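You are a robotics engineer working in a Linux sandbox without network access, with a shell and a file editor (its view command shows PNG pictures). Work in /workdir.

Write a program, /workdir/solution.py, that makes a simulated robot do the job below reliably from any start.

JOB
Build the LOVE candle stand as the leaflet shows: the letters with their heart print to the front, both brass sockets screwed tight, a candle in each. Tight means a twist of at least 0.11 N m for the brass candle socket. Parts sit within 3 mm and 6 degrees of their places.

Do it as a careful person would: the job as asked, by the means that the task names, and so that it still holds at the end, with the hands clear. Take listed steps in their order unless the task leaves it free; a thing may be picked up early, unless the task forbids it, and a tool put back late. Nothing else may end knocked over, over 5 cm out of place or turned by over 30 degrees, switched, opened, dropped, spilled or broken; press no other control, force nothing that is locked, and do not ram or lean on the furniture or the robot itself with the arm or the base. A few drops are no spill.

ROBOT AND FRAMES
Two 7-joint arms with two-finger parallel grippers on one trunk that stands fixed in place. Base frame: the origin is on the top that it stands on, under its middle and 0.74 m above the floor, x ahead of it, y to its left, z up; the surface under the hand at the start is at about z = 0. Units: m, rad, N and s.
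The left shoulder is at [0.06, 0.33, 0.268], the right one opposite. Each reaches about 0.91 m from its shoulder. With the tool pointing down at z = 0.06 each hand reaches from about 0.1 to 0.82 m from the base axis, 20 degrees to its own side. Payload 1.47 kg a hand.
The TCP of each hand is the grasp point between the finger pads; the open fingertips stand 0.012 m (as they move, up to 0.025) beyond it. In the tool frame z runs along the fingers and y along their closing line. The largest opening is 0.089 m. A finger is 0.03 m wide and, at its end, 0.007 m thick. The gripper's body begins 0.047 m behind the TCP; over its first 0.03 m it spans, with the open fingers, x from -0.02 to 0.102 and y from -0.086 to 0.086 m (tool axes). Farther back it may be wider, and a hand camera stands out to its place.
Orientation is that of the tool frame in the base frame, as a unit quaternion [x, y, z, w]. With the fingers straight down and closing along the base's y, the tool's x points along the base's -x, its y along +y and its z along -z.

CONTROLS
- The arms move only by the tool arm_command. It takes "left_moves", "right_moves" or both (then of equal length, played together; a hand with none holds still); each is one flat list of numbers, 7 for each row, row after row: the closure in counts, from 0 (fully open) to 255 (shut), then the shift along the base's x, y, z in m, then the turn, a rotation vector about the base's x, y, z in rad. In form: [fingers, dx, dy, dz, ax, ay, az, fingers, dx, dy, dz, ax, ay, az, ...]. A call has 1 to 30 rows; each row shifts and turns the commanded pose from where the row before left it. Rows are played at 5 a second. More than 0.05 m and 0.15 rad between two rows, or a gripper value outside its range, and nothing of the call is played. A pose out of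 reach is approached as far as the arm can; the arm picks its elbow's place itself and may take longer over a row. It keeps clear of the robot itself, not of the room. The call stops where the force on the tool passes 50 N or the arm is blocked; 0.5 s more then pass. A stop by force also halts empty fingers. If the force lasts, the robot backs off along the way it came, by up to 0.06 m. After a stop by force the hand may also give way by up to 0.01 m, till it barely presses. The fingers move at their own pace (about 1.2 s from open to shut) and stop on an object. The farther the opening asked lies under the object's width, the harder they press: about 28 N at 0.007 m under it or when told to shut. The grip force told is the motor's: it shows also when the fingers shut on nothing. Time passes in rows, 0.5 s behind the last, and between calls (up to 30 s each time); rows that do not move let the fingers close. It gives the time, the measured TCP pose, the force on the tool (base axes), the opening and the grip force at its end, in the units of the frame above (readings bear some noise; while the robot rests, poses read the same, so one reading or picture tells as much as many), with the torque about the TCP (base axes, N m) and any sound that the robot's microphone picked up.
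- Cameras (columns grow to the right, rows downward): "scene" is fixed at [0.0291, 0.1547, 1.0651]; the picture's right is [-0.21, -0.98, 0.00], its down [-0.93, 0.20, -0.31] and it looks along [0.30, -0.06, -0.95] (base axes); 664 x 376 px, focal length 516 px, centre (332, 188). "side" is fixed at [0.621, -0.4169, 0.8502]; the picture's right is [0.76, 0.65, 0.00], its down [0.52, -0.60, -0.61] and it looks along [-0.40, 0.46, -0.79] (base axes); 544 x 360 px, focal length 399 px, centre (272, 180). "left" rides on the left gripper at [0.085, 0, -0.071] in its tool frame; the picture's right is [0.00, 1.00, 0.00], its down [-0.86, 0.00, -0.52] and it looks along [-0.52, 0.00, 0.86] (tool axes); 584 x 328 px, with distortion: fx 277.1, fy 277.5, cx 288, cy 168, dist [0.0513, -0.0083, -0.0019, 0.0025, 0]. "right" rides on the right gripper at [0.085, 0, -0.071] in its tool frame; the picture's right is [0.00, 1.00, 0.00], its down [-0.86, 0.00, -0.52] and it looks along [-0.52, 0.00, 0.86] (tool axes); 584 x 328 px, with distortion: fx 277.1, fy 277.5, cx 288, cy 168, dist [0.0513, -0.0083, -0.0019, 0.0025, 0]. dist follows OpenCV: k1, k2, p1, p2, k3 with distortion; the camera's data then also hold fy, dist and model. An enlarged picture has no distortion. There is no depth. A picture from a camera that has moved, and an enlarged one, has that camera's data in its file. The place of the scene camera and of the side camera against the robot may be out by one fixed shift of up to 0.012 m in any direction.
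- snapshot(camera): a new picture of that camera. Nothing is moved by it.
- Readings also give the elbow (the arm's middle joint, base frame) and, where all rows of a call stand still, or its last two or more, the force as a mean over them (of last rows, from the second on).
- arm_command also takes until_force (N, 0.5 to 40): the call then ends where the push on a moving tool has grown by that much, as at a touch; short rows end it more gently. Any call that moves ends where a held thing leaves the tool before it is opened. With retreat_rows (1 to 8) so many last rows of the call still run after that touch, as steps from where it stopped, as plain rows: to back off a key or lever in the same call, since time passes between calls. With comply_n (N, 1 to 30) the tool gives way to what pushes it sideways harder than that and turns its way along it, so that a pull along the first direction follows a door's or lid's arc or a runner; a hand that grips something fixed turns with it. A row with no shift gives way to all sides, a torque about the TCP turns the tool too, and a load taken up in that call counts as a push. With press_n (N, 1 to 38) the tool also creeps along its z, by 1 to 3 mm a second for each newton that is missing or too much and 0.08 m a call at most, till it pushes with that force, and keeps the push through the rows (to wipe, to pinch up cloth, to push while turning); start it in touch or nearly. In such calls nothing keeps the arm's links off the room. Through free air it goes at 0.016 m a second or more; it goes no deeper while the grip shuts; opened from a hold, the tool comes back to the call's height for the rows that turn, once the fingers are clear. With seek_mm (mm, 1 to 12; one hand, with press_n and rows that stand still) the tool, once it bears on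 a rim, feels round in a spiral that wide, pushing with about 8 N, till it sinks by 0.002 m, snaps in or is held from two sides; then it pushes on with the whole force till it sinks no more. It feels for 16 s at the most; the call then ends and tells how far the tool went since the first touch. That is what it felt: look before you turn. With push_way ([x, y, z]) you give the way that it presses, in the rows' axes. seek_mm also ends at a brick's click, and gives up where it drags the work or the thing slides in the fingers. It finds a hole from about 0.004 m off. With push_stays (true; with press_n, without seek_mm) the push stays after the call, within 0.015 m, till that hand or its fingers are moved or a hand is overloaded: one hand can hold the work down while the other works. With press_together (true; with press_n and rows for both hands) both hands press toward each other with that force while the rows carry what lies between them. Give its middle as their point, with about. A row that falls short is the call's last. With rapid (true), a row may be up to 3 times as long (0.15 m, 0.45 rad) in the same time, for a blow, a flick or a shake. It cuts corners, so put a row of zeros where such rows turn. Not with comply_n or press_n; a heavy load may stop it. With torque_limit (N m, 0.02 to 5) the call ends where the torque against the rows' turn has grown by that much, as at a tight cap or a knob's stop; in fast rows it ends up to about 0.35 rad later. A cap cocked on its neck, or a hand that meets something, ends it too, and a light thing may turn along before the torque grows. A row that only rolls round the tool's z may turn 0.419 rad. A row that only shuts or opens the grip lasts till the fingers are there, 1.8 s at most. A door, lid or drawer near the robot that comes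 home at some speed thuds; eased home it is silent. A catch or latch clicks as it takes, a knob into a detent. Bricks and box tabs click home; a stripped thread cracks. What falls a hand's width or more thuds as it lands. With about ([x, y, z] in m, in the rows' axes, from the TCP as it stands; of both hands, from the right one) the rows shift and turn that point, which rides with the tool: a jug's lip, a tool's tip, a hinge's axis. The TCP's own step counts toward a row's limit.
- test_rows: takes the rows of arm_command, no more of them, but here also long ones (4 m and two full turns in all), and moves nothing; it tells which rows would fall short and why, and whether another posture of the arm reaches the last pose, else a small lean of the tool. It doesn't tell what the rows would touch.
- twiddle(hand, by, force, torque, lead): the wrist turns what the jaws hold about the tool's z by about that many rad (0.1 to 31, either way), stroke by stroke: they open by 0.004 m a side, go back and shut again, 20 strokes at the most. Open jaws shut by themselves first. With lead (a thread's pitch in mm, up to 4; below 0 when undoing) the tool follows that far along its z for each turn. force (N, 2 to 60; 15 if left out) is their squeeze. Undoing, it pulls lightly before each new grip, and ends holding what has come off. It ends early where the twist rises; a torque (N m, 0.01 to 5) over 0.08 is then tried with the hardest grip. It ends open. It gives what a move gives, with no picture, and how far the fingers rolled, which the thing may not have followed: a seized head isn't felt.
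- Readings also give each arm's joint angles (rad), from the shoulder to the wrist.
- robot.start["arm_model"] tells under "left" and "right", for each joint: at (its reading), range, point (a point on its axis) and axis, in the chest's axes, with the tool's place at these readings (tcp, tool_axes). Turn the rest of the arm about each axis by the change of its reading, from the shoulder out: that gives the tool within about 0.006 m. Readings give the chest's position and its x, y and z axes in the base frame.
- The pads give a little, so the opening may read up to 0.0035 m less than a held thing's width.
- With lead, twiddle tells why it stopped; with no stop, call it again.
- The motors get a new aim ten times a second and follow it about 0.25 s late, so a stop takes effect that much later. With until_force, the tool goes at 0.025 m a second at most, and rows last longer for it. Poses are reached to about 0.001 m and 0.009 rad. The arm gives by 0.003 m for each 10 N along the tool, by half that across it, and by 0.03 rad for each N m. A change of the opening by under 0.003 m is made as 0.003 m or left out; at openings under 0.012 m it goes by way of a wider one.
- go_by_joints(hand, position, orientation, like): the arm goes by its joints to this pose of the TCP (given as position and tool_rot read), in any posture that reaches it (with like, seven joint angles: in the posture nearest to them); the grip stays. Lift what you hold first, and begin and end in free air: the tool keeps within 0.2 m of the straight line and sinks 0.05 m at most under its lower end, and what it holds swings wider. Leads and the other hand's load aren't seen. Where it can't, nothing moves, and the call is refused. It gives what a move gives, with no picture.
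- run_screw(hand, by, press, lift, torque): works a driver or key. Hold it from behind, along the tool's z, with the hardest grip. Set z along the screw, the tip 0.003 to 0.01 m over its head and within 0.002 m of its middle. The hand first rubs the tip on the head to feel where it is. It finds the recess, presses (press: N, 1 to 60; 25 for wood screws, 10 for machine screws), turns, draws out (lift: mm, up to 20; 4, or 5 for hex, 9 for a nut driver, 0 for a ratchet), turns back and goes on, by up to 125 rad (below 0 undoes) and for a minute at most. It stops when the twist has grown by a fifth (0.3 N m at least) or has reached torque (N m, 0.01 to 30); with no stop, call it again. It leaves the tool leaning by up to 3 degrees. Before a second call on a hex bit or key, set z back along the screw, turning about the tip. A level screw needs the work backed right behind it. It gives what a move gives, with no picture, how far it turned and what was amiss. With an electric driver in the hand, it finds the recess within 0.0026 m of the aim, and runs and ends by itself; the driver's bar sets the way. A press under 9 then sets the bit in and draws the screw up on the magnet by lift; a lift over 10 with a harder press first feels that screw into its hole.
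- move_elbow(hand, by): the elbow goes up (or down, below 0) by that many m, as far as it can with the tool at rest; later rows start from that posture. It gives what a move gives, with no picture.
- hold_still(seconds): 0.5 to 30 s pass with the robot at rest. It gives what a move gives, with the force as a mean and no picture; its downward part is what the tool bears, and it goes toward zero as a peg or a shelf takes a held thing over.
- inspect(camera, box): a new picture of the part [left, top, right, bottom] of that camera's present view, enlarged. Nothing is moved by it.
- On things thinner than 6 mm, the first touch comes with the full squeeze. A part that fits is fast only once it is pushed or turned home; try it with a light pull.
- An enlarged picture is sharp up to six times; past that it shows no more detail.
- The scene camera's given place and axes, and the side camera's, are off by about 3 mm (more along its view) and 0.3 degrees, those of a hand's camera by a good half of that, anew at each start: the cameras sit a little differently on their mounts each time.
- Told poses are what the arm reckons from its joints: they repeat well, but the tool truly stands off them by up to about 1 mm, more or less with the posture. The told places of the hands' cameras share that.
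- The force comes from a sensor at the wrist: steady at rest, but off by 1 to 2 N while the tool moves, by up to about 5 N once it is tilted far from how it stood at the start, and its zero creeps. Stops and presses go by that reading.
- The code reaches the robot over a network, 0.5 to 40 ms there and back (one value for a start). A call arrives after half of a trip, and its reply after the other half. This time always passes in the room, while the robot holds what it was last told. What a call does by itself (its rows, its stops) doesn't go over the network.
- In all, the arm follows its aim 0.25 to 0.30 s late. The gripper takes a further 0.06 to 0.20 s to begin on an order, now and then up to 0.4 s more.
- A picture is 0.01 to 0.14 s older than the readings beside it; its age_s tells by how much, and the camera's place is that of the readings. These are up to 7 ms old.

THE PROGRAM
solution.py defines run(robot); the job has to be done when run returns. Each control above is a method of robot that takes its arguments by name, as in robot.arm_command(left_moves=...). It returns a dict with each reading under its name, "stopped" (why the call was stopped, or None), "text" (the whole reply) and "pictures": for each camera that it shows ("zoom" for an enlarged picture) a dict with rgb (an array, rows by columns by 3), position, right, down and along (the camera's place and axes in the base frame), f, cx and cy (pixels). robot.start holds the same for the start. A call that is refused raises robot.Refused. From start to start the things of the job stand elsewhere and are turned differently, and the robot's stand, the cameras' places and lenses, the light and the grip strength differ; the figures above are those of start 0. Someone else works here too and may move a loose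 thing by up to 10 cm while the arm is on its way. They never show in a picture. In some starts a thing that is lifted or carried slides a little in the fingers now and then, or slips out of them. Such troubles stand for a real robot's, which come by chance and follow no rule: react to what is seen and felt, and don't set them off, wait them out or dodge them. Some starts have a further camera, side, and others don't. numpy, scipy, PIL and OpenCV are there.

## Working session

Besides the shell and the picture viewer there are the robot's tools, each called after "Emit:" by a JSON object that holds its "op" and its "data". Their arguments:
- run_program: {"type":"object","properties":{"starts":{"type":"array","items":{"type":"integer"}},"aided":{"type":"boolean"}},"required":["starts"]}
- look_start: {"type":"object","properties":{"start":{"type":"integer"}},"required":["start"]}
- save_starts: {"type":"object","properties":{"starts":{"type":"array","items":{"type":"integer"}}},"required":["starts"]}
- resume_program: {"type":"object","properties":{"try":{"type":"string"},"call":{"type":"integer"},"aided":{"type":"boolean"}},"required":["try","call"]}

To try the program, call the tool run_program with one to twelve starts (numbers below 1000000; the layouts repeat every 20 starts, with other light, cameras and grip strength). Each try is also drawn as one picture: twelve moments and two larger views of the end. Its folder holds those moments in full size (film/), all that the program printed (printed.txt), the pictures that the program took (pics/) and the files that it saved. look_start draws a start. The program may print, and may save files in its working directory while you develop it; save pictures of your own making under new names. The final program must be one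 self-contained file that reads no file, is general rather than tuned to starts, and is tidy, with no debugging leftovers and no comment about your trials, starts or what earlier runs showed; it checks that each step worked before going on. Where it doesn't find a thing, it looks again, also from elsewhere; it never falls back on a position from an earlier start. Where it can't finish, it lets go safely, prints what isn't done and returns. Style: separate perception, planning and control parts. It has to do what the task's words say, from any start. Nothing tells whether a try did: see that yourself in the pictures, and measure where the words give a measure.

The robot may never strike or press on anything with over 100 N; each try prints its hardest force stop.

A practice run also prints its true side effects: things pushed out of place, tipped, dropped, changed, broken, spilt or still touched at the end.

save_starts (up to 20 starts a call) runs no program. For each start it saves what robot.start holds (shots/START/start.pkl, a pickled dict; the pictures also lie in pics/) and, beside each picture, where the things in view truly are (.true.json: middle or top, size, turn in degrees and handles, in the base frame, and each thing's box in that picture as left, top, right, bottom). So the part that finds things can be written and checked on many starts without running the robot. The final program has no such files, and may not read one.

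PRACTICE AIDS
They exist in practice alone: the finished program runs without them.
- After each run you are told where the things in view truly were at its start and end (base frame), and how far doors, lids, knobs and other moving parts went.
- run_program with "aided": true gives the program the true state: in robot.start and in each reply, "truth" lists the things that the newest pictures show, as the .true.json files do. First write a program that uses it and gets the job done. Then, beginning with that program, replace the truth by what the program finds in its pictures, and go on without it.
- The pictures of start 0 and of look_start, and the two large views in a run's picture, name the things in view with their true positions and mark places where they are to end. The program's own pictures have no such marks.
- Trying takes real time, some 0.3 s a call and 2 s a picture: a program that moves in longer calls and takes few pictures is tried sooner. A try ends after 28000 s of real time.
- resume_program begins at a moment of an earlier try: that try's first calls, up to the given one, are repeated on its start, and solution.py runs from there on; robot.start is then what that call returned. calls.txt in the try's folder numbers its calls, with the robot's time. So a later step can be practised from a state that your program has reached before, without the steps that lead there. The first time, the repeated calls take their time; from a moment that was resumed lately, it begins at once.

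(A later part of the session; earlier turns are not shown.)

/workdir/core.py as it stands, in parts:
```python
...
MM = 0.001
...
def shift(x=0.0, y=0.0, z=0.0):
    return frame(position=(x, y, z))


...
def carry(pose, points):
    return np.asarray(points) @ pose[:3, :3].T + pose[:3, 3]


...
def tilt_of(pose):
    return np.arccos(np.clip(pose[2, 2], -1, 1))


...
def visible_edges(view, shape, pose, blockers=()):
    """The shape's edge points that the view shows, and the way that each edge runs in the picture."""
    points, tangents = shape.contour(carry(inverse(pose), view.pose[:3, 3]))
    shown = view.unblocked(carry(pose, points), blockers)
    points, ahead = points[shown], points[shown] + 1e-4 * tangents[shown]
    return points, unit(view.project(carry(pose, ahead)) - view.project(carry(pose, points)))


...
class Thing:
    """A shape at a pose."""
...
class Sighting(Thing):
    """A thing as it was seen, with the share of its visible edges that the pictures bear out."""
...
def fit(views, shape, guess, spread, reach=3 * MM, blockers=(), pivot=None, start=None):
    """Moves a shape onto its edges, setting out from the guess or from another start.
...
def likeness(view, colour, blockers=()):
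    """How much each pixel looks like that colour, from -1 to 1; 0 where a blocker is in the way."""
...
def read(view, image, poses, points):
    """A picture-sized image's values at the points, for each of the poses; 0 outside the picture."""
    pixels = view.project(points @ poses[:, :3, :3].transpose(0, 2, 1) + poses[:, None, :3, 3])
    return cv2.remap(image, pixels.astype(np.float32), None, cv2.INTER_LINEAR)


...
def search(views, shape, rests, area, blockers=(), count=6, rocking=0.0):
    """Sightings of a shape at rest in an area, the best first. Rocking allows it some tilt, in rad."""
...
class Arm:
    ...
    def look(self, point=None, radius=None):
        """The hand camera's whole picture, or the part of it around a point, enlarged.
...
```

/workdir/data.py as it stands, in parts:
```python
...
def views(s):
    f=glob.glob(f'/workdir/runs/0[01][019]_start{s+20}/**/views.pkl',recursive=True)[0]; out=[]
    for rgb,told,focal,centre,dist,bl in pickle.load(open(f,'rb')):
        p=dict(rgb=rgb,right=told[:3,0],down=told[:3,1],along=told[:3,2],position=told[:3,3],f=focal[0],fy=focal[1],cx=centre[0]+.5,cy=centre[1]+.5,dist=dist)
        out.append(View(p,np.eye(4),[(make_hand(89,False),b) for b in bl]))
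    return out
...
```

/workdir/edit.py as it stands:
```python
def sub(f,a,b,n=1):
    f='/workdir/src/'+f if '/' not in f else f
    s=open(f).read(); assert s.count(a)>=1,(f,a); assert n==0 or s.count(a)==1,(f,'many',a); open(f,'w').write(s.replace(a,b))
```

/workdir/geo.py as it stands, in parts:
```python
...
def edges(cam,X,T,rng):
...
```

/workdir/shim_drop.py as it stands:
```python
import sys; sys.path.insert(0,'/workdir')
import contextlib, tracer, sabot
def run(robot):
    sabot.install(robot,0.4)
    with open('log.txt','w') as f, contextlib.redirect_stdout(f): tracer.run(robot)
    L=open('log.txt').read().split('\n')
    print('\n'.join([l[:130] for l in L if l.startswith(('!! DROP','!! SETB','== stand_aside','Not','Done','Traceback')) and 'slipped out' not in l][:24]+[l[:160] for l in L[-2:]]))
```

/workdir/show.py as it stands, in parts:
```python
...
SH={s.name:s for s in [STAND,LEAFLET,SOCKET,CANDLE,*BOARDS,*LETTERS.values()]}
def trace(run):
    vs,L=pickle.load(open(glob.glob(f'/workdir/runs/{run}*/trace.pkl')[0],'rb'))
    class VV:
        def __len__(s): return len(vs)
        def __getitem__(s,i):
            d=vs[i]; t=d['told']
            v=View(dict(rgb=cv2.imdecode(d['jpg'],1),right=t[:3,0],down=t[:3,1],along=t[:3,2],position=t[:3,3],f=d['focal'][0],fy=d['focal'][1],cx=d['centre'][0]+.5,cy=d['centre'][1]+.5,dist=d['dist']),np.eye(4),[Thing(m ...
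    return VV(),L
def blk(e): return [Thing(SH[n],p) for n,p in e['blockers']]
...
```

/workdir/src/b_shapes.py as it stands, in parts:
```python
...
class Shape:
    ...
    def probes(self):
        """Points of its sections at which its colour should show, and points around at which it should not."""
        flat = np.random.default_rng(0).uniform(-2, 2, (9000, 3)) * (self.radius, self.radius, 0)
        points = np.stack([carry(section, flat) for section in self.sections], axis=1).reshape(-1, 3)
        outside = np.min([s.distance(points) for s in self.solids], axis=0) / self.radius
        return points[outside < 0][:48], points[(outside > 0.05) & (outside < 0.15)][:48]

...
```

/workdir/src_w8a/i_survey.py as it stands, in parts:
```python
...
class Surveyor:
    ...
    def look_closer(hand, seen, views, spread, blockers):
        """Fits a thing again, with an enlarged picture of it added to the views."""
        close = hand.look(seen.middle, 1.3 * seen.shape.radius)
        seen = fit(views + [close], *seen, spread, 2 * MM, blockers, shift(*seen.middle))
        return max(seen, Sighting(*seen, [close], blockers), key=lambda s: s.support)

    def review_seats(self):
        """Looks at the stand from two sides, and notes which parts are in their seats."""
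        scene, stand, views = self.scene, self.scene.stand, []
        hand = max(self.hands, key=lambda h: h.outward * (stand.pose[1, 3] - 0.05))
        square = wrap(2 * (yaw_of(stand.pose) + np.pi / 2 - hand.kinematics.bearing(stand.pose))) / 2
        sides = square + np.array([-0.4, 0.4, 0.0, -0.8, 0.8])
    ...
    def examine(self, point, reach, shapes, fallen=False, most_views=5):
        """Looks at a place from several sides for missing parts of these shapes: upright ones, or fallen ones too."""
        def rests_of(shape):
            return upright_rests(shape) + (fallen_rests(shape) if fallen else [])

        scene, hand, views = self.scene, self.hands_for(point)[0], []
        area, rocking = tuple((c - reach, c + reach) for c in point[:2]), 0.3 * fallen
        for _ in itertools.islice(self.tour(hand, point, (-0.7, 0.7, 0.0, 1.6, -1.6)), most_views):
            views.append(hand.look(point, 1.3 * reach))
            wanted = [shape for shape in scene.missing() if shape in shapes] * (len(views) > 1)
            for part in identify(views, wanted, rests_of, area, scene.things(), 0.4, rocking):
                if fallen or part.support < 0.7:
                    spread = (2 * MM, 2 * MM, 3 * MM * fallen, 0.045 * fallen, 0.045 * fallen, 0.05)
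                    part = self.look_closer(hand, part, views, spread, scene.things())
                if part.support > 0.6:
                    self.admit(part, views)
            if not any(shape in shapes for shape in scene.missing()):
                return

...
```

View /workdir/tmp/a.png

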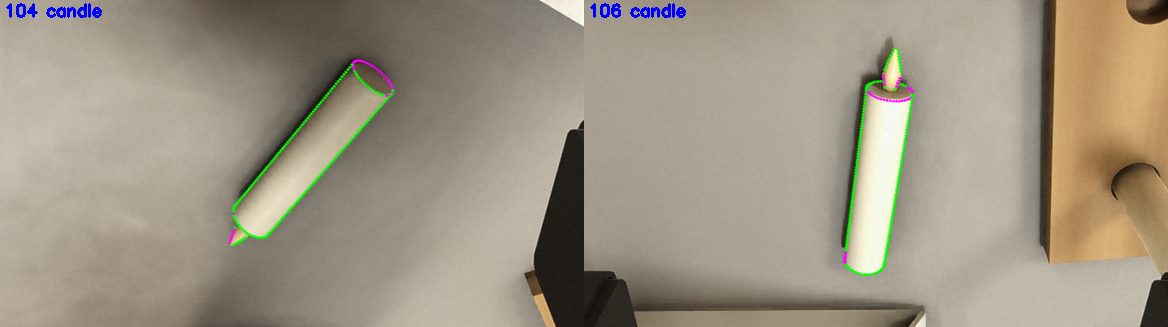

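```bash
cd /workdir; cat > t_ph.py <<'E'
from show import *
import glob,os
from multiprocessing import Pool
def one(d):
    run=os.path.basename(os.path.dirname(d)); V,L=trace(run); out=[]
    for i,e in enumerate(L):
        if e['kind']=='fit' and len(e['views'])>2 and len(e['spread'])==6 and abs(e['spread'][2]-3*MM)<1e-9:
            sh=SH[e['shape']]; vs=[V[k] for k in e['views']]; B=blk(e); P=e['pose']
            each=[Sighting(sh,P,[v],B).support for v in vs]; al=Sighting(sh,P,vs,B).support
            if max(al,each[-1])<0.6: continue
            n=[len(visible_edges(v,sh,P,B)[0]) for v in vs]
            col=[]
            for v in vs:
                pts=carry(P,sh.probes[0]); a=read(v,likeness(v,sh.colour,B),P[None],sh.probes[0])[0]; col.append(a.mean())
            out.append(f'{run[:3]}/{run[9:]} #{i} {sh.name} z{P[2,3]*1e3:.0f} t{np.degrees(tilt_of(P)):.0f} b{Thing(sh,P).bottom*1e3:.0f} all{al:.2f} close{each[-1]:.2f} n{n[-1]} col{np.mean(col):.2f}')
    return out
with Pool(2) as p:
    R=[l for o in p.imap(one,sorted(glob.glob('runs/03[0-9]*/trace.pkl')+glob.glob('runs/04*/trace.pkl')+glob.glob('runs/029*/trace.pkl'))) for l in o]
open('tmp/ph.txt','w').write('\n'.join(R))
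print(len(R)); 
import re
for l in R:
    if float(re.search(r'all([\d.]+)',l)[1])<0.76 or float(re.search(r'col(-?[\d.]+)',l)[1])<0.2: print(l)
E
timeout 570 python t_ph.py
```

```text
91
029/129 #184 O z-17 t47 b-33 all0.59 close0.67 n94 col-0.81
029/129 #226 O z21 t101 b0 all0.73 close0.58 n281 col0.54
029/129 #249 O z20 t101 b-0 all0.73 close0.57 n281 col0.71
029/155 #238 candle z29 t0 b29 all0.68 close0.63 n224 col0.36
031/129 #20 O z21 t101 b0 all0.72 close0.63 n292 col0.71
031/129 #28 O z11 t0 b0 all0.71 close0.61 n282 col0.87
035/223 #221 candle z10 t90 b-0 all0.84 close0.82 n204 col-0.20
035/223 #223 candle z11 t90 b0 all0.94 close0.88 n206 col-0.24
035/223 #225 candle z11 t91 b-1 all0.77 close0.78 n226 col-0.53
035/223 #229 candle z10 t90 b-0 all0.88 close0.89 n204 col-0.41
035/230 #154 candle z25 t89 b14 all0.88 close0.86 n211 col-0.52
040/302 #183 candle z12 t91 b-0 all0.67 close0.76 n226 col-0.37
040/302 #185 candle z29 t114 b-20 all0.51 close0.62 n92 col-0.19
040/305 #136 O z11 t0 b-0 all0.75 close0.62 n280 col0.81
040/316 #141 V z23 t104 b-20 all0.66 close0.68 n304 col0.83
044/311 #48 candle z1 t0 b1 all0.72 close0.73 n224 col0.80
045/302 #24 candle z35 t30 b30 all0.52 close0.68 n148 col-0.03
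045/302 #47 candle z50 t33 b45 all0.51 close0.80 n189 col-0.08
045/302 #76 candle z30 t47 b22 all0.61 close0.82 n169 col-0.20
045/302 #104 candle z9 t89 b-1 all0.78 close0.83 n220 col-0.55
045/302 #106 candle z9 t90 b-1 all0.84 close0.82 n226 col-0.63
```

```bash
cd /workdir; cat > e6.py <<'E'
from edit import sub
f='src/i_survey.py'
sub(f,'''        """Fits a thing again, with an enlarged picture of it added to the views."""
        close = hand.look(seen.middle, 1.3 * seen.shape.radius)
        seen = fit(views + [close], *seen, spread, 2 * MM, blockers, shift(*seen.middle))
        return max(seen, Sighting(*seen, [close], blockers), key=lambda s: s.support)
''','''        """Fits a thing again, with an enlarged picture of it added to the views.

        For an upright thing that picture alone may vouch; a tilted one is too easily made of other things' edges.
        """
        close = hand.look(seen.middle, 1.3 * seen.shape.radius)
        seen = fit(views + [close], *seen, spread, 2 * MM, blockers, shift(*seen.middle))
        if tilt_of(seen.pose) > 0.1:
            return seen
        return max(seen, Sighting(*seen, [close], blockers), key=lambda s: s.support)
''')
sub(f,"                if part.support > 0.6:\n","                if part.support > (0.64 if fallen else 0.6):\n")
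E
python e6.py; sh build.sh; cp shim_drop.py solution.py; cp -r src src_w8b
```

```text
(no output)
```

Emit:
{"op": "run_program", "data": {"starts": [319,324,326,327,328,335], "aided": true}}

```text
start 319: the program ran to its end; ended at 1534 s after 912 calls; force stops 0; side effects: none; picture: runs/046_start319/film.png
truly, at the start (base frame, m): letter stand middle [0.364, -0.048, 0.017], turned -111.0 degrees; block letter l middle [0.405, 0.243, 0.045], turned -89.0 degrees; block letter o middle [0.295, 0.241, 0.045], turned -89.0 degrees; block letter v middle [0.403, 0.343, 0.045], turned -89.0 degrees; block letter e middle [0.293, 0.341, 0.045], turned -89.0 degrees; battery taper candle middle [0.432, -0.319, 0.063], turned -92.0 degrees; battery taper candle middle [0.429, -0.409, 0.063], turned -92.0 degrees; brass candle socket middle [0.337, -0.315, 0.032], turned -92.0 degrees; brass candle socket middle [0.334, -0.405, 0.032], turned -92.0 degrees; candle board middle [0.381, -0.362, 0.008], turned -92.0 degrees; letter board middle [0.349, 0.292, 0.008], turned -89.0 degrees; leaflet middle [0.619, -0.098, 0.133], turned -92.0 degrees
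truly, at the end (base frame, m): letter stand middle [0.365, -0.048, 0.017], turned -111.0 degrees; block letter l middle [0.404, 0.03, 0.057], turned -112.0 degrees; block letter o middle [0.382, -0.024, 0.057], turned -111.0 degrees; block letter v middle [0.361, -0.078, 0.057], turned -112.0 degrees; block letter e middle [0.341, -0.132, 0.057], turned -112.0 degrees; battery taper candle middle [0.31, -0.188, 0.099], turned -73.0 degrees; battery taper candle middle [0.419, 0.092, 0.099], turned -12.0 degrees; brass candle socket middle [0.31, -0.188, 0.044], turned -88.0 degrees; brass candle socket middle [0.419, 0.092, 0.044], turned -159.0 degrees; letter board middle [0.349, 0.292, 0.008], turned -89.0 degrees; candle board middle [0.381, -0.362, 0.008], turned -92.0 degrees
!! DROP letter L 5/13 [0.403 0.188 0.139]
!! DROP letter O 10/16 [0.346 0.081 0.153]
== stand_aside t608 
== stand_aside t668 
!! DROP letter V 20/21 [ 0.36  -0.078  0.189]
== stand_aside t895 
!! DROP letter E 2/22 [0.293 0.343 0.15 ]
== stand_aside t1147 
== stand_aside t1231 
!! DROP candle by the E 2/9 [ 0.309 -0.186  0.153]
== stand_aside t1481 
Done.
max left elbow over room 0.000 t 1533.6

start 324: the program ran to its end; ended at 1676 s after 1078 calls; force stops 0; side effects: none; picture: runs/046_start324/film.png
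truly, at the start (base frame, m): letter stand middle [0.265, -0.001, 0.017], turned 106.0 degrees; block letter l middle [0.35, 0.28, 0.045], turned -100.0 degrees; block letter o middle [0.242, 0.298, 0.045], turned -100.0 degrees; block letter v middle [0.367, 0.379, 0.045], turned -100.0 degrees; block letter e middle [0.259, 0.397, 0.045], turned -100.0 degrees; battery taper candle middle [0.383, -0.247, 0.063], turned -81.0 degrees; battery taper candle middle [0.397, -0.336, 0.063], turned -81.0 degrees; brass candle socket middle [0.29, -0.262, 0.032], turned -81.0 degrees; brass candle socket middle [0.303, -0.351, 0.032], turned -81.0 degrees; candle board middle [0.341, -0.3, 0.008], turned -81.0 degrees; leaflet middle [0.561, 0.04, 0.133], turned -84.0 degrees; letter board middle [0.305, 0.339, 0.008], turned -100.0 degrees
truly, at the end (base frame, m): letter stand middle [0.264, -0.004, 0.017], turned 105.0 degrees; block letter l middle [0.279, -0.091, 0.057], turned 105.0 degrees; block letter o middle [0.264, -0.034, 0.057], turned 105.0 degrees; block letter v middle [0.249, 0.021, 0.057], turned 106.0 degrees; block letter e middle [0.233, 0.078, 0.057], turned 105.0 degrees; battery taper candle middle [0.304, -0.148, 0.099], turned 9.0 degrees; battery taper candle middle [0.224, 0.141, 0.099], turned 28.0 degrees; brass candle socket middle [0.224, 0.14, 0.044], turned -153.0 degrees; brass candle socket middle [0.304, -0.149, 0.044], turned -81.0 degrees; letter board middle [0.305, 0.339, 0.008], turned -100.0 degrees; candle board middle [0.341, -0.3, 0.008], turned -81.0 degrees; leaflet middle [0.561, 0.04, 0.133], turned -84.0 degrees
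!! DROP socket by the E 8/49 [ 0.282 -0.216  0.121]
== stand_aside t394 
== stand_aside t434 
== stand_aside t502 
== stand_aside t559 
!! SETBACK in take the left elbow would come too near the wall
!! DROP letter L 19/24 [ 0.287 -0.035  0.108]
!! SETBACK in put_in the letter L does not go in
== stand_aside t1122 
== stand_aside t1175 
!! DROP letter O 11/26 [0.249 0.181 0.154]
== stand_aside t1373 
!! DROP candle by the E 16/25 [ 0.294 -0.056  0.265]
Done.
max left elbow over room 0.023 t 1675.7

start 326: the program ran to its end; ended at 1275 s after 821 calls; force stops 0; side effects: none; picture: runs/046_start326/film.png
truly, at the start (base frame, m): letter stand middle [0.367, -0.051, 0.017], turned -89.0 degrees; block letter l middle [0.4, 0.21, 0.045], turned -90.0 degrees; block letter o middle [0.29, 0.21, 0.045], turned -90.0 degrees; block letter v middle [0.4, 0.31, 0.045], turned -90.0 degrees; block letter e middle [0.29, 0.31, 0.045], turned -90.0 degrees; battery taper candle middle [0.406, -0.309, 0.063], turned -96.0 degrees; battery taper candle middle [0.396, -0.398, 0.063], turned -96.0 degrees; brass candle socket middle [0.324, -0.316, 0.032], turned 70.0 degrees; brass candle socket middle [0.301, -0.388, 0.032], turned -96.0 degrees; candle board middle [0.351, -0.348, 0.008], turned -96.0 degrees; letter board middle [0.345, 0.26, 0.008], turned -90.0 degrees; leaflet middle [0.614, -0.086, 0.133], turned -89.0 degrees
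truly, at the end (base frame, m): letter stand middle [0.363, -0.052, 0.017], turned -89.0 degrees; block letter l middle [0.369, 0.035, 0.057], turned -89.0 degrees; block letter o middle [0.37, -0.023, 0.057], turned -89.0 degrees; block letter v middle [0.371, -0.081, 0.057], turned -89.0 degrees; block letter e middle [0.372, -0.139, 0.057], turned -89.0 degrees; battery taper candle middle [0.365, -0.202, 0.099], turned -47.0 degrees; battery taper candle middle [0.36, 0.098, 0.099], turned 18.0 degrees; brass candle socket middle [0.36, 0.098, 0.044], turned -162.0 degrees; brass candle socket middle [0.365, -0.202, 0.044], turned 109.0 degrees; letter board middle [0.344, 0.26, 0.008], turned -90.0 degrees; candle board middle [0.351, -0.35, 0.008], turned -96.0 degrees
!! DROP socket by the L 10/43 [ 0.332 -0.232  0.091]
!! DROP letter V 17/20 [ 0.371 -0.055  0.189]
== stand_aside t673 
== stand_aside t734 
!! DROP letter E 7/22 [0.302 0.225 0.188]
== stand_aside t1016 
== stand_aside t1082 
!! DROP candle by the L 5/24 [ 0.394 -0.4    0.22 ]
Done.
max left elbow over room 0.000 t 1274.6

start 327: the program ran to its end; ended at 1472 s after 1035 calls; force stops 0; side effects: none; picture: runs/046_start327/film.png
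truly, at the start (base frame, m): letter stand middle [0.309, 0.068, 0.017], turned -51.0 degrees; block letter l middle [0.425, 0.388, 0.045], turned -68.0 degrees; block letter o middle [0.323, 0.347, 0.045], turned -68.0 degrees; block letter v middle [0.388, 0.481, 0.045], turned -68.0 degrees; block letter e middle [0.286, 0.44, 0.045], turned -68.0 degrees; battery taper candle middle [0.439, -0.17, 0.063], turned -98.0 degrees; battery taper candle middle [0.426, -0.259, 0.063], turned -98.0 degrees; brass candle socket middle [0.345, -0.156, 0.032], turned -98.0 degrees; brass candle socket middle [0.332, -0.245, 0.032], turned -98.0 degrees; candle board middle [0.383, -0.207, 0.008], turned -98.0 degrees; letter board middle [0.355, 0.414, 0.008], turned -68.0 degrees; leaflet middle [0.605, 0.097, 0.133], turned -88.0 degrees
truly, at the end (base frame, m): letter stand middle [0.307, 0.071, 0.017], turned -51.0 degrees; block letter l middle [0.26, 0.144, 0.057], turned -51.0 degrees; block letter o middle [0.296, 0.099, 0.057], turned -52.0 degrees; block letter v middle [0.331, 0.053, 0.057], turned -51.0 degrees; block letter e middle [0.368, 0.008, 0.057], turned -52.0 degrees; battery taper candle middle [0.401, -0.046, 0.099], turned -14.0 degrees; battery taper candle middle [0.214, 0.188, 0.099], turned -128.0 degrees; brass candle socket middle [0.214, 0.188, 0.044], turned -133.0 degrees; brass candle socket middle [0.401, -0.046, 0.044], turned 73.0 degrees; letter board middle [0.355, 0.414, 0.008], turned -68.0 degrees; candle board middle [0.384, -0.207, 0.008], turned -98.0 degrees
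!! DROP socket by the E 7/11 [ 0.384 -0.103  0.091]
== stand_aside t417 
!! DROP letter L 1/15 [0.424 0.388 0.105]
!! DROP letter E 17/21 [0.355 0.065 0.188]
== stand_aside t998 
!! DROP candle by the L 17/21 [0.245 0.141 0.205]
== stand_aside t1296 
== stand_aside t1359 
Done.
max left elbow over room 0.000 t 1471.8

start 328: the program ran to its end; ended at 2984 s after 2166 calls; force stops 0; side effects: none; picture: runs/046_start328/film.png
truly, at the start (base frame, m): letter stand middle [0.264, 0.04, 0.017], turned -72.0 degrees; block letter l middle [0.35, 0.31, 0.045], turned -90.0 degrees; block letter o middle [0.24, 0.31, 0.045], turned -90.0 degrees; block letter v middle [0.35, 0.41, 0.045], turned -90.0 degrees; block letter e middle [0.24, 0.41, 0.045], turned -90.0 degrees; battery taper candle middle [0.362, -0.2, 0.063], turned -90.0 degrees; battery taper candle middle [0.362, -0.29, 0.063], turned -90.0 degrees; brass candle socket middle [0.267, -0.2, 0.032], turned -90.0 degrees; brass candle socket middle [0.276, -0.297, 0.032], turned -36.0 degrees; leaflet middle [0.551, 0.074, 0.133], turned -86.0 degrees; letter board middle [0.295, 0.36, 0.008], turned -90.0 degrees; candle board middle [0.312, -0.245, 0.008], turned -90.0 degrees
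truly, at the end (base frame, m): letter stand middle [0.268, 0.037, 0.017], turned -73.0 degrees; block letter l middle [0.249, 0.122, 0.057], turned -72.0 degrees; block letter o middle [0.267, 0.066, 0.057], turned -72.0 degrees; block letter v middle [0.284, 0.012, 0.057], turned -73.0 degrees; block letter e middle [0.301, -0.044, 0.057], turned -72.0 degrees; battery taper candle middle [0.223, 0.18, 0.099], turned -24.0 degrees; battery taper candle middle [0.606, -0.277, 0.011], turned 158.0 degrees; brass candle socket middle [0.223, 0.18, 0.044], turned 168.0 degrees; brass candle socket middle [0.313, -0.107, 0.044], turned -43.0 degrees; letter board middle [0.295, 0.36, 0.008], turned -90.0 degrees; candle board middle [0.312, -0.245, 0.008], turned -90.0 degrees; leaflet middle [0.551, 0.074, 0.133], turned -86.0 degrees
!! DROP socket by the L 2/35 [ 0.267 -0.201  0.091]
!! DROP letter L 8/13 [0.288 0.192 0.139]
== stand_aside t699 
== stand_aside t766 
!! SETBACK in take the O is not where it was
!! DROP letter V 14/20 [0.304 0.125 0.189]
== stand_aside t1106 
!! DROP letter E 4/22 [0.243 0.41  0.189]
!! DROP candle by the L 5/24 [ 0.361 -0.291  0.221]
!! SETBACK in take_fallen the fingers missed the candle
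!! SETBACK in fill the candle by the E is not to be seen
!! SETBACK in fill the candle by the E is not to be seen
!! SETBACK in fill the candle by the E is not to be seen
!! SETBACK in take_fallen the fingers missed the candle
!! SETBACK in fill the candle by the E is not to be seen
Not done: candle by the E
max left elbow over room 0.000 t 2984.1

start 335: the program ran to its end; ended at 691 s after 490 calls; force stops 0; side effects: none; picture: runs/046_start335/film.png
truly, at the start (base frame, m): letter stand middle [0.335, -0.05, 0.017], turned -95.0 degrees; block letter l middle [0.4, 0.236, 0.045], turned -95.0 degrees; block letter o middle [0.291, 0.244, 0.045], turned -95.0 degrees; block letter v middle [0.408, 0.335, 0.045], turned -95.0 degrees; block letter e middle [0.298, 0.344, 0.045], turned -95.0 degrees; battery taper candle middle [0.418, -0.367, 0.063], turned -112.0 degrees; battery taper candle middle [0.385, -0.451, 0.063], turned -112.0 degrees; brass candle socket middle [0.33, -0.332, 0.032], turned -112.0 degrees; brass candle socket middle [0.297, -0.416, 0.032], turned -112.0 degrees; leaflet middle [0.589, -0.085, 0.133], turned -90.0 degrees; candle board middle [0.355, -0.39, 0.008], turned -112.0 degrees; letter board middle [0.349, 0.29, 0.008], turned -95.0 degrees
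truly, at the end (base frame, m): letter stand middle [0.336, -0.051, 0.017], turned -95.0 degrees; block letter l middle [0.352, 0.035, 0.057], turned -95.0 degrees; block letter o middle [0.347, -0.023, 0.057], turned -95.0 degrees; block letter v middle [0.341, -0.08, 0.057], turned -95.0 degrees; block letter e middle [0.336, -0.138, 0.057], turned -95.0 degrees; battery taper candle middle [0.322, -0.2, 0.099], turned -56.0 degrees; battery taper candle middle [0.35, 0.099, 0.099], turned 2.0 degrees; brass candle socket middle [0.35, 0.099, 0.044], turned 38.0 degrees; brass candle socket middle [0.322, -0.2, 0.044], turned -127.0 degrees; candle board middle [0.355, -0.39, 0.008], turned -112.0 degrees; letter board middle [0.35, 0.29, 0.008], turned -95.0 degrees
!! DROP candle by the L 2/25 [ 0.385 -0.451  0.166]
Done.
max left elbow over room 0.000 t 690.5
```

```bash
cd /workdir; f=runs/046_start328/log.txt; awk '/DROP candle/{p=1} p' $f | grep "search#.*candle [0-9]\|fit#.*candle\|== ex\|== sw\|SETB\|feel_down\|go_by\|take_f" | awk '/== examine/{print last" | "s" | "ft" "$0; s="";ft="";next} /go_by/{last=$4" "$5;next} /search#/{s=$1" "$4" "$5" "$6" "$7" "$8;next} /fit#/{ft=$1" "$3" "$4" "$5" "$6" "$7" "$8;next} {print}' | cut -c1-190 | head -60
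```

```text
!! SETBACK in carry_to the candle has slipped out of the fingers
tool(334.3 -312.1 | search#297 s0.29(366.1 -205.1 15.0 y3.6 t0.0) | fit#293 s0.05 (223.2 179.8 39.0 y-72.5 t0.3) == examine t1358 
tool(430.1 -283.0 | search#299 s0.34(365.1 -198.0 0.3 y-16.7 t3.5) |  == examine t1370 
tool(487.3 -229.0 | search#301 s0.60(364.8 -200.1 4.3 y-12.2 t1.8) |  == examine t1386 
tool(354.5 -220.4 | search#303 s0.18(390.9 -164.2 96.9 y37.1 t83.9) |  == examine t1402 
tool(479.8 -359.3 | search#304 s0.73(271.3 -286.9 20.3 y-8.8 t42.4) | fit#305 s0.73 (271.3 -286.6 20.3 y-8.8 t42.5) == examine t1412 
== sweep t1412 candle
 feel_down t1441 r tool(329.3 -294.9 91.8 h171) w40.8 ey-0.33 j4 2.74  False
!! SETBACK in take_fallen the fingers missed the candle
tool(334.1 -311.8 | search#325 s0.30(367.1 -206.1 15.0 y5.6 t0.0) | fit#321 s0.05 (223.1 179.5 39.0 y-72.5 t0.1) == examine t1488 
tool(380.7 -283.3 | search#327 s0.31(363.6 -199.0 4.1 y-5.3 t4.5) |  == examine t1501 
tool(356.1 -221.7 | search#329 s0.03(259.0 -279.9 7.2 y178.2 t89.0) |  == examine t1515 
tool(356.9 -414.4 | search#332 s0.48(303.1 -339.2 10.4 y0.9 t91.5) | fit#331 s0.41 (267.5 -325.5 12.5 y7.4 t20.9) == examine t1529 
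tool(487.2 -229.5 | search#334 s0.50(363.9 -199.6 4.6 y-3.4 t1.0) |  == examine t1545 
tool(488.7 -407.6 | search#337 s0.66(361.2 -335.2 12.3 y177.5 t90.3) | fit#336 s0.52 (276.8 -313.9 26.4 y0.5 t42.3) == examine t1562 
tool(213.5 -200.4 | search#339      |  == examine t1575 
tool(219.3 -433.7 | search#341 s0.35(269.0 -325.6 16.6 y6.7 t9.6) |  == examine t1586 
tool(338.4 -46.6 | search#344 s0.53(362.1 -197.8 4.3 y-5.4 t1.1) | fit#343 s0.46 (318.1 -23.0 10.6 y11.3 t5.4) == examine t1601 
tool(456.7 -154.5 | search#346 s0.33(567.2 -155.5 18.8 y69.3 t97.9) |  == examine t1618 
tool(559.8 -312.8 |  |  == examine t1625 
tool(223.3 -125.9 | search#348      |  == examine t1636 
tool(557.2 -326.7 | search#349      |  == examine t1649 
tool(557.2 -326.7 |  |  == examine t1650 
tool(334.8 1.4 | search#352 s0.41(280.9 102.7 8.9 y-160.5 t88.3) | fit#351 s0.40 (285.2 -32.3 41.2 y-22.1 t12.8) == examine t1665 
tool(374.8 0.7 | search#354      |  == examine t1683 
tool(226.5 80.2 | search#356 s0.48(225.7 171.7 38.7 y-12.5 t39.8) |  == examine t1696 
tool(226.5 80.2 |  |  == examine t1698 
tool(350.6 170.9 | search#358 s0.58(224.9 191.4 24.0 y24.1 t84.5) |  == examine t1710 
tool(394.0 139.5 | search#360      |  == examine t1728 
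tool(394.0 139.5 |  |  == examine t1728 
tool(394.0 139.5 |  |  == examine t1729 
tool(360.5 360.7 | search#363 s0.64(330.6 272.3 12.2 y-89.9 t90.6) | fit#362 s0.32 (331.6 270.4 3.3 y-12.2 t16.6) == examine t1742 
tool(413.3 423.3 | search#365 s0.32(298.5 248.3 55.4 y-19.1 t42.7) |  == examine t1757 
tool(413.3 423.3 |  |  == examine t1761 
tool(542.8 424.7 |  |  == examine t1766 
tool(331.0 448.0 |  |  == examine t1773 
tool(447.4 440.1 | search#366 s0.77(302.1 463.7 6.0 y-179.6 t89.3) | fit#367 s0.42 (269.7 446.0 21.5 y40.0 t50.4) == examine t1781 
tool(218.8 466.1 |  |  == examine t1788 
tool(218.8 466.1 |  |  == examine t1788 
== sweep t1788 candle
 feel_down t1807 r tool(361.8 -201.0 87.4 h-154) w41.6 ey-0.33 j4 2.73  False
 feel_down t1818 r tool(222.5 180.6 151.1 h-88) w20.8 ey-0.21 j4 1.89 load(224.1 180.4 66.5 y-87.5 t0.3) False
 feel_down t1824 r tool(222.4 180.1 123.4 h-88) w20.8 ey-0.20 j4 1.92 load(223.4 179.5 38.6 y-87.6 t0.1) True
!! SETBACK in fill the candle by the E is not to be seen
tool(333.1 -313.2 | search#401 s0.10(334.3 -173.7 3.0 y10.1 t0.0) | fit#397 s0.14 (313.9 -106.8 39.0 y-72.3 t0.0) == examine t1871 
tool(380.3 -283.2 | search#403 s0.38(278.6 -274.9 31.6 y3.5 t94.4) |  == examine t1883 
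tool(355.8 -222.2 | search#405 s0.37(275.6 -190.8 29.3 y-0.2 t89.6) |  == examine t1896 
tool(357.6 -415.4 | search#408 s0.58(304.3 -339.3 12.5 y0.9 t91.3) | fit#407 s0.43 (358.3 -328.9 1.1 y13.2 t8.6) == examine t1910 
tool(488.1 -230.4 | search#410 s0.34(302.8 -291.4 8.1 y173.7 t87.9) |  == examine t1925 
tool(488.8 -407.9 | search#412 s0.47(372.9 -336.2 27.2 y-165.1 t102.4) |  == examine t1941 
tool(213.4 -202.4 | search#414      |  == examine t1954 
tool(218.8 -434.3 | search#416 s0.39(271.1 -322.7 79.1 y-1.8 t105.8) |  == examine t1965 
tool(339.5 -46.8 | search#419 s0.44(301.3 -42.2 82.6 y7.5 t124.3) | fit#420 s0.46 (301.3 -42.4 82.6 y7.5 t124.3) == examine t1979 
tool(457.5 -155.9 | search#422 s0.49(476.1 -132.8 4.7 y-121.6 t62.3) | fit#423 s0.37 (476.0 -132.8 4.8 y-121.6 t62.3) == examine t1996 
tool(559.6 -316.3 |  |  == examine t2002 
tool(222.8 -125.7 | search#425      |  == examine t2013 
tool(556.9 -327.5 | search#426      |  == examine t2026 
tool(556.9 -327.5 |  |  == examine t2027 
tool(333.8 1.1 | search#429 s0.50(261.5 95.3 53.2 y86.2 t116.3) | fit#428 s0.46 (286.0 -35.0 47.2 y-11.1 t12.3) == examine t2042 
tool(375.7 0.2 | search#431      |  == examine t2060 
```

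```bash
cd /workdir && ls && wc -l src/*.py && cat src/i_survey.py
```

```text
__pycache__
build.sh
core.py
data.py
dev.py
e1.py
e2.py
e3.py
e4.py
e5.py
e6.py
edit.py
f1.py
fallback_solution.py
geo.py
lg.py
m1.py
m2.py
m3.py
m4.py
m5.py
mont.py
pics
resume.json
runs
s1.py
sabot.py
shim.py
shim_drop.py
shim_resume.py
shim_resume2.py
shots
show.py
slides.py
solution.py
src
src_w2
src_w3
src_w4
src_w5
src_w6
src_w7a
src_w8a
src_w8b
start0
t_2.py
t_23.py
t_cam.py
t_cam2.py
t_case.py
t_case2.py
t_case3.py
t_e.py
t_fa.py
t_fake.py
t_g.py
t_ik.py
t_lean.py
t_near.py
t_ph.py
t_plan.py
t_r2.py
t_replay.py
t_right.py
t_s.py
t_self.py
t_tip.py
t_why.py
tmp
tracer.py
v1.py
   122 src/a_geometry.py
   297 src/b_shapes.py
   186 src/c_vision.py
   273 src/d_finder.py
   418 src/e_planning.py
   155 src/g_control.py
   297 src/h_skills.py
   166 src/i_survey.py
   151 src/j_job.py
  2065 total
# =============================================================================
# The job: looking about
# =============================================================================

TABLE = ((0.10, 0.62), (-0.62, 0.64))
BEHIND = ((0.40, 0.90), (-0.50, 0.50))


class Surveyor:
    """Takes the hands' cameras about the table, and keeps the scene up to date."""

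    def __init__(self, robot, hands, scene):
        self.robot, self.hands, self.scene = robot, hands, scene

    def hands_for(self, point):
        """Both hands, first the one on whose side of the stand the point lies."""
        return sorted(self.hands, key=lambda hand: hand.outward * (self.scene.stand.pose[1, 3] - point[1]))

    def make_room_for(self, hand):
        for other in self.hands:
            if other is not hand:
                other.wait_aside()

    def tour(self, hand, point, sides):
        """Takes the hand from one viewpoint on a point to the next."""
        self.make_room_for(hand)
        hand.set_opening(FULL_OPENING)
        for tool in viewpoints(hand.kinematics, hand.mount, hand.obstacles(), point, 0.3, sides):
            hand.travel(tool)
            yield tool

    def overview(self):
        """Pictures of the whole table, two by each hand."""
        views = []
        for hand in self.hands:
            hand.set_opening(FULL_OPENING)
            hand.wait_aside()
            views.append(hand.look())
        for hand in self.hands:
            hand.travel(shift(0.45, 0.1 * hand.outward, 0.30) @ pointing_down(np.pi + 0.5 * hand.outward))
            views.append(hand.look())
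            hand.wait_aside()
        return views

    def find_fixtures(self):
        scene, views = self.scene, self.overview()
        stands = identify(views, [STAND], lambda shape: [shift(z=STAND_TOP)], TABLE, [], 0.3)
        if not stands:
            raise Setback("the stand is not to be seen")
        if scene.stand and abs(wrap(yaw_of(stands[0].pose) - yaw_of(scene.stand.pose))) > np.pi / 2:
            stands[0].pose = stands[0].pose @ turn(z=np.pi)
        scene.stand = stands[0]
        scene.fixtures = identify(views, BOARDS, lambda shape: [shift(z=BOARD_TOP)], TABLE, stands, 0.35)
        above = View(self.robot.snapshot(camera="scene")["pictures"]["scene"])
        scene.fixtures += identify(views + [above], [LEAFLET], lambda shape: [np.eye(4)], BEHIND, [], 0.35)
        left = self.hands[0].kinematics
        left.elbow_room = max(left.elbow_room, scene.far_corner()[1] - 0.13)

    def calibrate_camera(self, hand):
        """Turns the hand over the stand to learn how its camera sits, and just how the stand lies."""
        self.make_room_for(hand)
        stand, views = self.scene.stand, []
        over = shift(*stand.pose[:2, 3], 0.16)
        for side in (-1.6, -0.55, 0.55, 1.6):
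            hand.travel(over @ pointing_down(hand.kinematics.bearing(over) + np.pi + side))
            views.append(hand.look())
        error, seen = max((calibrate(views, stand.pose @ turn(z=yaw)) for yaw in (0, np.pi)),
                          key=lambda result: result[1].support)
        if seen.support < 0.8:
            raise Setback("the stand does not show clearly")
        hand.mount_error, hand.calibrated, stand.pose = error, True, seen.pose

    @staticmethod
    def look_closer(hand, seen, views, spread, blockers):
        """Fits a thing again, with an enlarged picture of it added to the views.

        For an upright thing that picture alone may vouch; a tilted one is too easily made of other things' edges.
        """
        close = hand.look(seen.middle, 1.3 * seen.shape.radius)
        seen = fit(views + [close], *seen, spread, 2 * MM, blockers, shift(*seen.middle))
        if tilt_of(seen.pose) > 0.1:
            return seen
        return max(seen, Sighting(*seen, [close], blockers), key=lambda s: s.support)

    def review_seats(self):
        """Looks at the stand from two sides, and notes which parts are in their seats."""
        scene, stand, views = self.scene, self.scene.stand, []
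        hand = max(self.hands, key=lambda h: h.outward * (stand.pose[1, 3] - 0.05))
        square = wrap(2 * (yaw_of(stand.pose) + np.pi / 2 - hand.kinematics.bearing(stand.pose))) / 2
        sides = square + np.array([-0.4, 0.4, 0.0, -0.8, 0.8])
        for _ in itertools.islice(self.tour(hand, stand.middle + 0.04 * UP, sides), 2):
            views += [hand.look(carry(stand.pose, (x, 0, 0.04)), 0.1) for x in (-0.09, 0.09)]
        hand.refit(stand, views, ON_TABLE)
        before, scene.filled = scene.filled, []
        for seat in before + [seat for seat in SEATS if seat not in before][:1]:
            blockers = [stand] + [Thing(other.shape, scene.seat_pose(other)) for other in before if other is not seat]
            guesses = [raised(scene.seat_pose(seat), rise) for rise in (0, 2 * MM, THREAD_LENGTH)]
            seen = max((fit(views, seat.shape, guess, IN_SEAT, 2 * MM, blockers)
                        for guess in guesses[:3 if seat.shape is SOCKET else 1]), key=lambda s: s.support)
            if 0.3 < seen.support < 0.65:
                seen = self.look_closer(hand, seen, views, IN_SEAT, blockers)
            if seen.support < (0.45 if seat in before else 0.55) or not scene.is_in(seat, seen):
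                continue
            if seat.shape is SOCKET and seat not in before:
                scene.loose.append(Thing(SOCKET, shift(*seen.pose[:3, 3])))
            elif seat.shape.name in "OV" and print_faces_front(views, *seen, blockers) is False:
                scene.loose.append(Thing(seat.shape, scene.seat_pose(seat) @ turn(z=np.pi)))
            else:
                scene.filled.append(seat)

    def examine(self, point, reach, shapes, fallen=False, most_views=5):
        """Looks at a place from several sides for missing parts of these shapes: upright ones, or fallen ones too."""
        def rests_of(shape):
            return upright_rests(shape) + (fallen_rests(shape) if fallen else [])

        scene, hand, views = self.scene, self.hands_for(point)[0], []
        area, rocking = tuple((c - reach, c + reach) for c in point[:2]), 0.3 * fallen
        for _ in itertools.islice(self.tour(hand, point, (-0.7, 0.7, 0.0, 1.6, -1.6)), most_views):
            views.append(hand.look(point, 1.3 * reach))
            wanted = [shape for shape in scene.missing() if shape in shapes] * (len(views) > 1)
            for part in identify(views, wanted, rests_of, area, scene.things(), 0.4, rocking):
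                if fallen or part.support < 0.7:
                    spread = (2 * MM, 2 * MM, 3 * MM * fallen, 0.045 * fallen, 0.045 * fallen, 0.05)
                    part = self.look_closer(hand, part, views, spread, scene.things())
                if part.support > (0.64 if fallen else 0.6):
                    self.admit(part, views)
            if not any(shape in shapes for shape in scene.missing()):
                return

    def admit(self, part, views):
        """Adds a part to the scene; an upright O or V only once its printed side is known."""
        if tilt_of(part.pose) < 0.05:
            part.pose = placed(*part.pose[:3, 3], yaw_of(part.pose))
            front = part.shape.name not in "OV" or print_faces_front(views, *part, self.scene.things())
            if front is None:
                return
            part.pose = part.pose @ turn(z=0 if front else np.pi)
        self.scene.loose.append(part)

    def sweep(self, shape, place):
        """Searches the table for a part, in ever wider circles about the place where it went astray."""
        scene = self.scene
        ys = [thing.middle[1] for thing in scene.boards() + [scene.stand]]
        grid = itertools.product(np.arange(0.16, 0.56, 0.13), np.arange(min(ys) - 0.15, max(ys) + 0.2, 0.15), [0.02])
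        for point in [np.r_[place[:2], 0.02]] + sorted(map(np.array, grid), key=lambda p: np.linalg.norm(p - place)):
            if shape in scene.missing():
                self.examine(point, 0.1, [shape], fallen=True, most_views=3)

    def survey(self, place):
        """Finds everything anew. The place is where a part has last gone astray, if any has."""
        scene = self.scene
        self.find_fixtures()
        scene.loose = []
        if all(hand.calibrated for hand in self.hands):
            self.review_seats()
        for hand in self.hands:
            if not hand.calibrated:
                self.calibrate_camera(hand)
        for board in scene.boards():
            shapes = list(LETTERS.values()) if board.shape is LETTER_BOARD else [SOCKET, CANDLE]
            if any(shape in shapes for shape in scene.missing()):
                self.examine(board.middle + 0.04 * UP, 0.11, shapes)
        for shape in dict.fromkeys(scene.missing()):
            self.sweep(shape, scene.stand.middle if place is None else place)
```

```bash
cd /workdir && cat src/j_job.py
```

```text
# =============================================================================
# The job: building the stand
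# =============================================================================

class Job:
    ROUNDS = 14

    def __init__(self, robot):
        readings, self.scene = dict(robot.start), Scene()
        self.hands = [Hand(robot, readings, side, self.scene) for side in ("left", "right")]
        self.surveyor, self.refused = Surveyor(robot, self.hands, self.scene), robot.Refused
        self.attempts = collections.Counter()

    def plan_aside(self, part):
        """The next step toward standing a part on a free spot: a plan, the hand for it, and the part that it moves.

        Where the part is hard to get at, that is a neighbour, if one can be taken; else the part may be dragged.
        """
        def best_of(planner, moved):
            options = [(planner(hand.kinematics, hand.obstacles([moved]), moved), hand, moved) for hand in self.hands]
            return min(options, key=lambda option: option[0].cost + 2 * self.attempts[moved.shape, option[1]])

        def righting(kinematics, obstacles, moved):
            return plan_righting(kinematics, obstacles, moved, free_spots(self.scene, kinematics, obstacles))

        own = best_of(righting, part)
        hard = own[0].grasp is None or self.scene.bumped_at(part)
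        options = itertools.chain((best_of(righting, other) for other in self.scene.beside(part) * hard), [own],
                                  (best_of(plan_drag, fallen) for fallen in [part] if tilt_of(part.pose) > 0.05))
        for option in options:
            if np.isfinite(option[0].cost):
                return option
        raise Setback(f"the {part.shape.name} is out of reach", part.middle)

    def stand_aside(self, part):
        """Stands a part upright on a free spot, or comes a step nearer to that, and looks how things then rest."""
        plan, hand, part = self.plan_aside(part)
        self.attempts[part.shape, hand] += 1
        self.surveyor.make_room_for(hand)
        if isinstance(plan, Drag):
            place = hand.drag(part, plan)
        else:
            part.pose = plan.source
            hand.take_fallen(part, plan.grasp)
            hand.lift()
            place = hand.set_down(plan.target).middle
        hand.withdraw()
        self.surveyor.sweep(part.shape, place)

    def stand_up_fallen(self):
        for _ in range(8):
            fallen = [part for part in self.scene.loose if tilt_of(part.pose) > 0.05]
            if not fallen:
                return
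            self.stand_aside(fallen[0])
        raise Setback(f"the {fallen[0].shape.name} does not stay upright")

    def plan_for(self, seat, part):
        """The transfer of an upright part to the seat, the hand for it and, for a socket, the arc to turn it in."""
        goal, options = self.scene.seat_pose(seat), []
        for hand in self.surveyor.hands_for(part.middle):
            obstacles, targets, arc = hand.obstacles([part]), alike(seat.shape, goal), None
            if seat.shape is SOCKET:
                arc = screwing_arc(hand.kinematics, obstacles, (goal @ SOCKET_GRASP.tool)[:3, 3])
                targets = [placed(*goal[:3, 3], arc[0])] if arc else []
            plan = plan_transfer(hand.kinematics, obstacles, part, targets, upright_grasps(seat.shape))
            reaching_over = len(options) * (0.5 + 3 * hand.kinematics.by_wall)
            plan = plan._replace(cost=plan.cost + reaching_over + self.attempts[seat, hand])
            options.append((plan, hand, part, arc))
            if plan.cost < 1.0:
                break
        return min(options, key=lambda option: option[0].cost)

    def choose(self, seat):
        """The best plan for a seat. While there is none, it stands aside what may be in the way, or else the part."""
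        def room_left_by(other):
            return 0.1 if other is part else min(gap(other.pose, pose) for pose in (part.pose, scene.seat_pose(seat)))

        scene = self.scene
        for _ in range(4):
            parts = [part for part in scene.loose if part.shape is seat.shape]
            parts = [part for part in parts if scene.is_in(seat, part)] or parts
            if not parts:
                raise Setback(f"the {seat.name} is not to be seen")
            plan, hand, part, arc = min((self.plan_for(seat, part) for part in parts), key=lambda p: p[0].cost)
            if plan.grasp is not None:
                return plan, hand, part, arc
            self.stand_aside(min(scene.loose, key=room_left_by))
            self.stand_up_fallen()
        raise Setback(f"the {seat.name} is out of reach")

    def fill(self, seat):
        scene, (plan, hand, part, arc) = self.scene, self.choose(seat)
        started = seat.shape is SOCKET and scene.is_in(seat, part)
        self.attempts[seat, hand] += 1
        self.surveyor.make_room_for(hand)
        part.pose = at_height(plan.target, part.pose[2, 3]) if started else plan.source
        turned = inverse(scene.seat_pose(seat)) @ plan.target
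        hand.take(part, plan.grasp)
        if not started:
            hand.lift()
            hand.carry_to(seat, turned)
            hand.put_in(seat, turned)
        if arc:
            hand.screw(seat, *arc)
        else:
            hand.let_go()
            hand.check_seat(seat)
        scene.filled.append(seat)

    def undone(self):
        return [seat for seat in SEATS if seat not in self.scene.filled]

    def build(self):
        """Works through the seats in rounds. After a setback it frees its hands and looks at everything anew."""
        place, setbacks = None, collections.Counter()
        for _ in range(self.ROUNDS):
            try:
                for hand in self.hands:
                    part = hand.withdraw()
                    place = place if part is None else part.middle
                self.surveyor.survey(place)
                self.stand_up_fallen()
                for seat in self.undone():
                    self.fill(seat)
                self.surveyor.review_seats()
                if not self.undone():
                    return
            except (Setback, self.refused) as setback:
                print(f"Setback: {setback}.")
                place = place if getattr(setback, "place", None) is None else setback.place
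                setbacks[str(setback), len(self.undone())] += 1
                if max(setbacks.values()) == 4:
                    return

    def finish(self):
        """Leaves both hands empty and clear of the things, and reports."""
        for step in [hand.withdraw for hand in self.hands] + [hand.wait_aside for hand in self.hands]:
            try:
                step()
            except (Setback, self.refused) as setback:
                print(f"Setback: {setback}.")
        print("Not done: " + ", ".join(seat.name for seat in self.undone()) if self.undone() else "Done.")


def run(robot):
    job = Job(robot)
    try:
        job.build()
    finally:
        job.finish()
```

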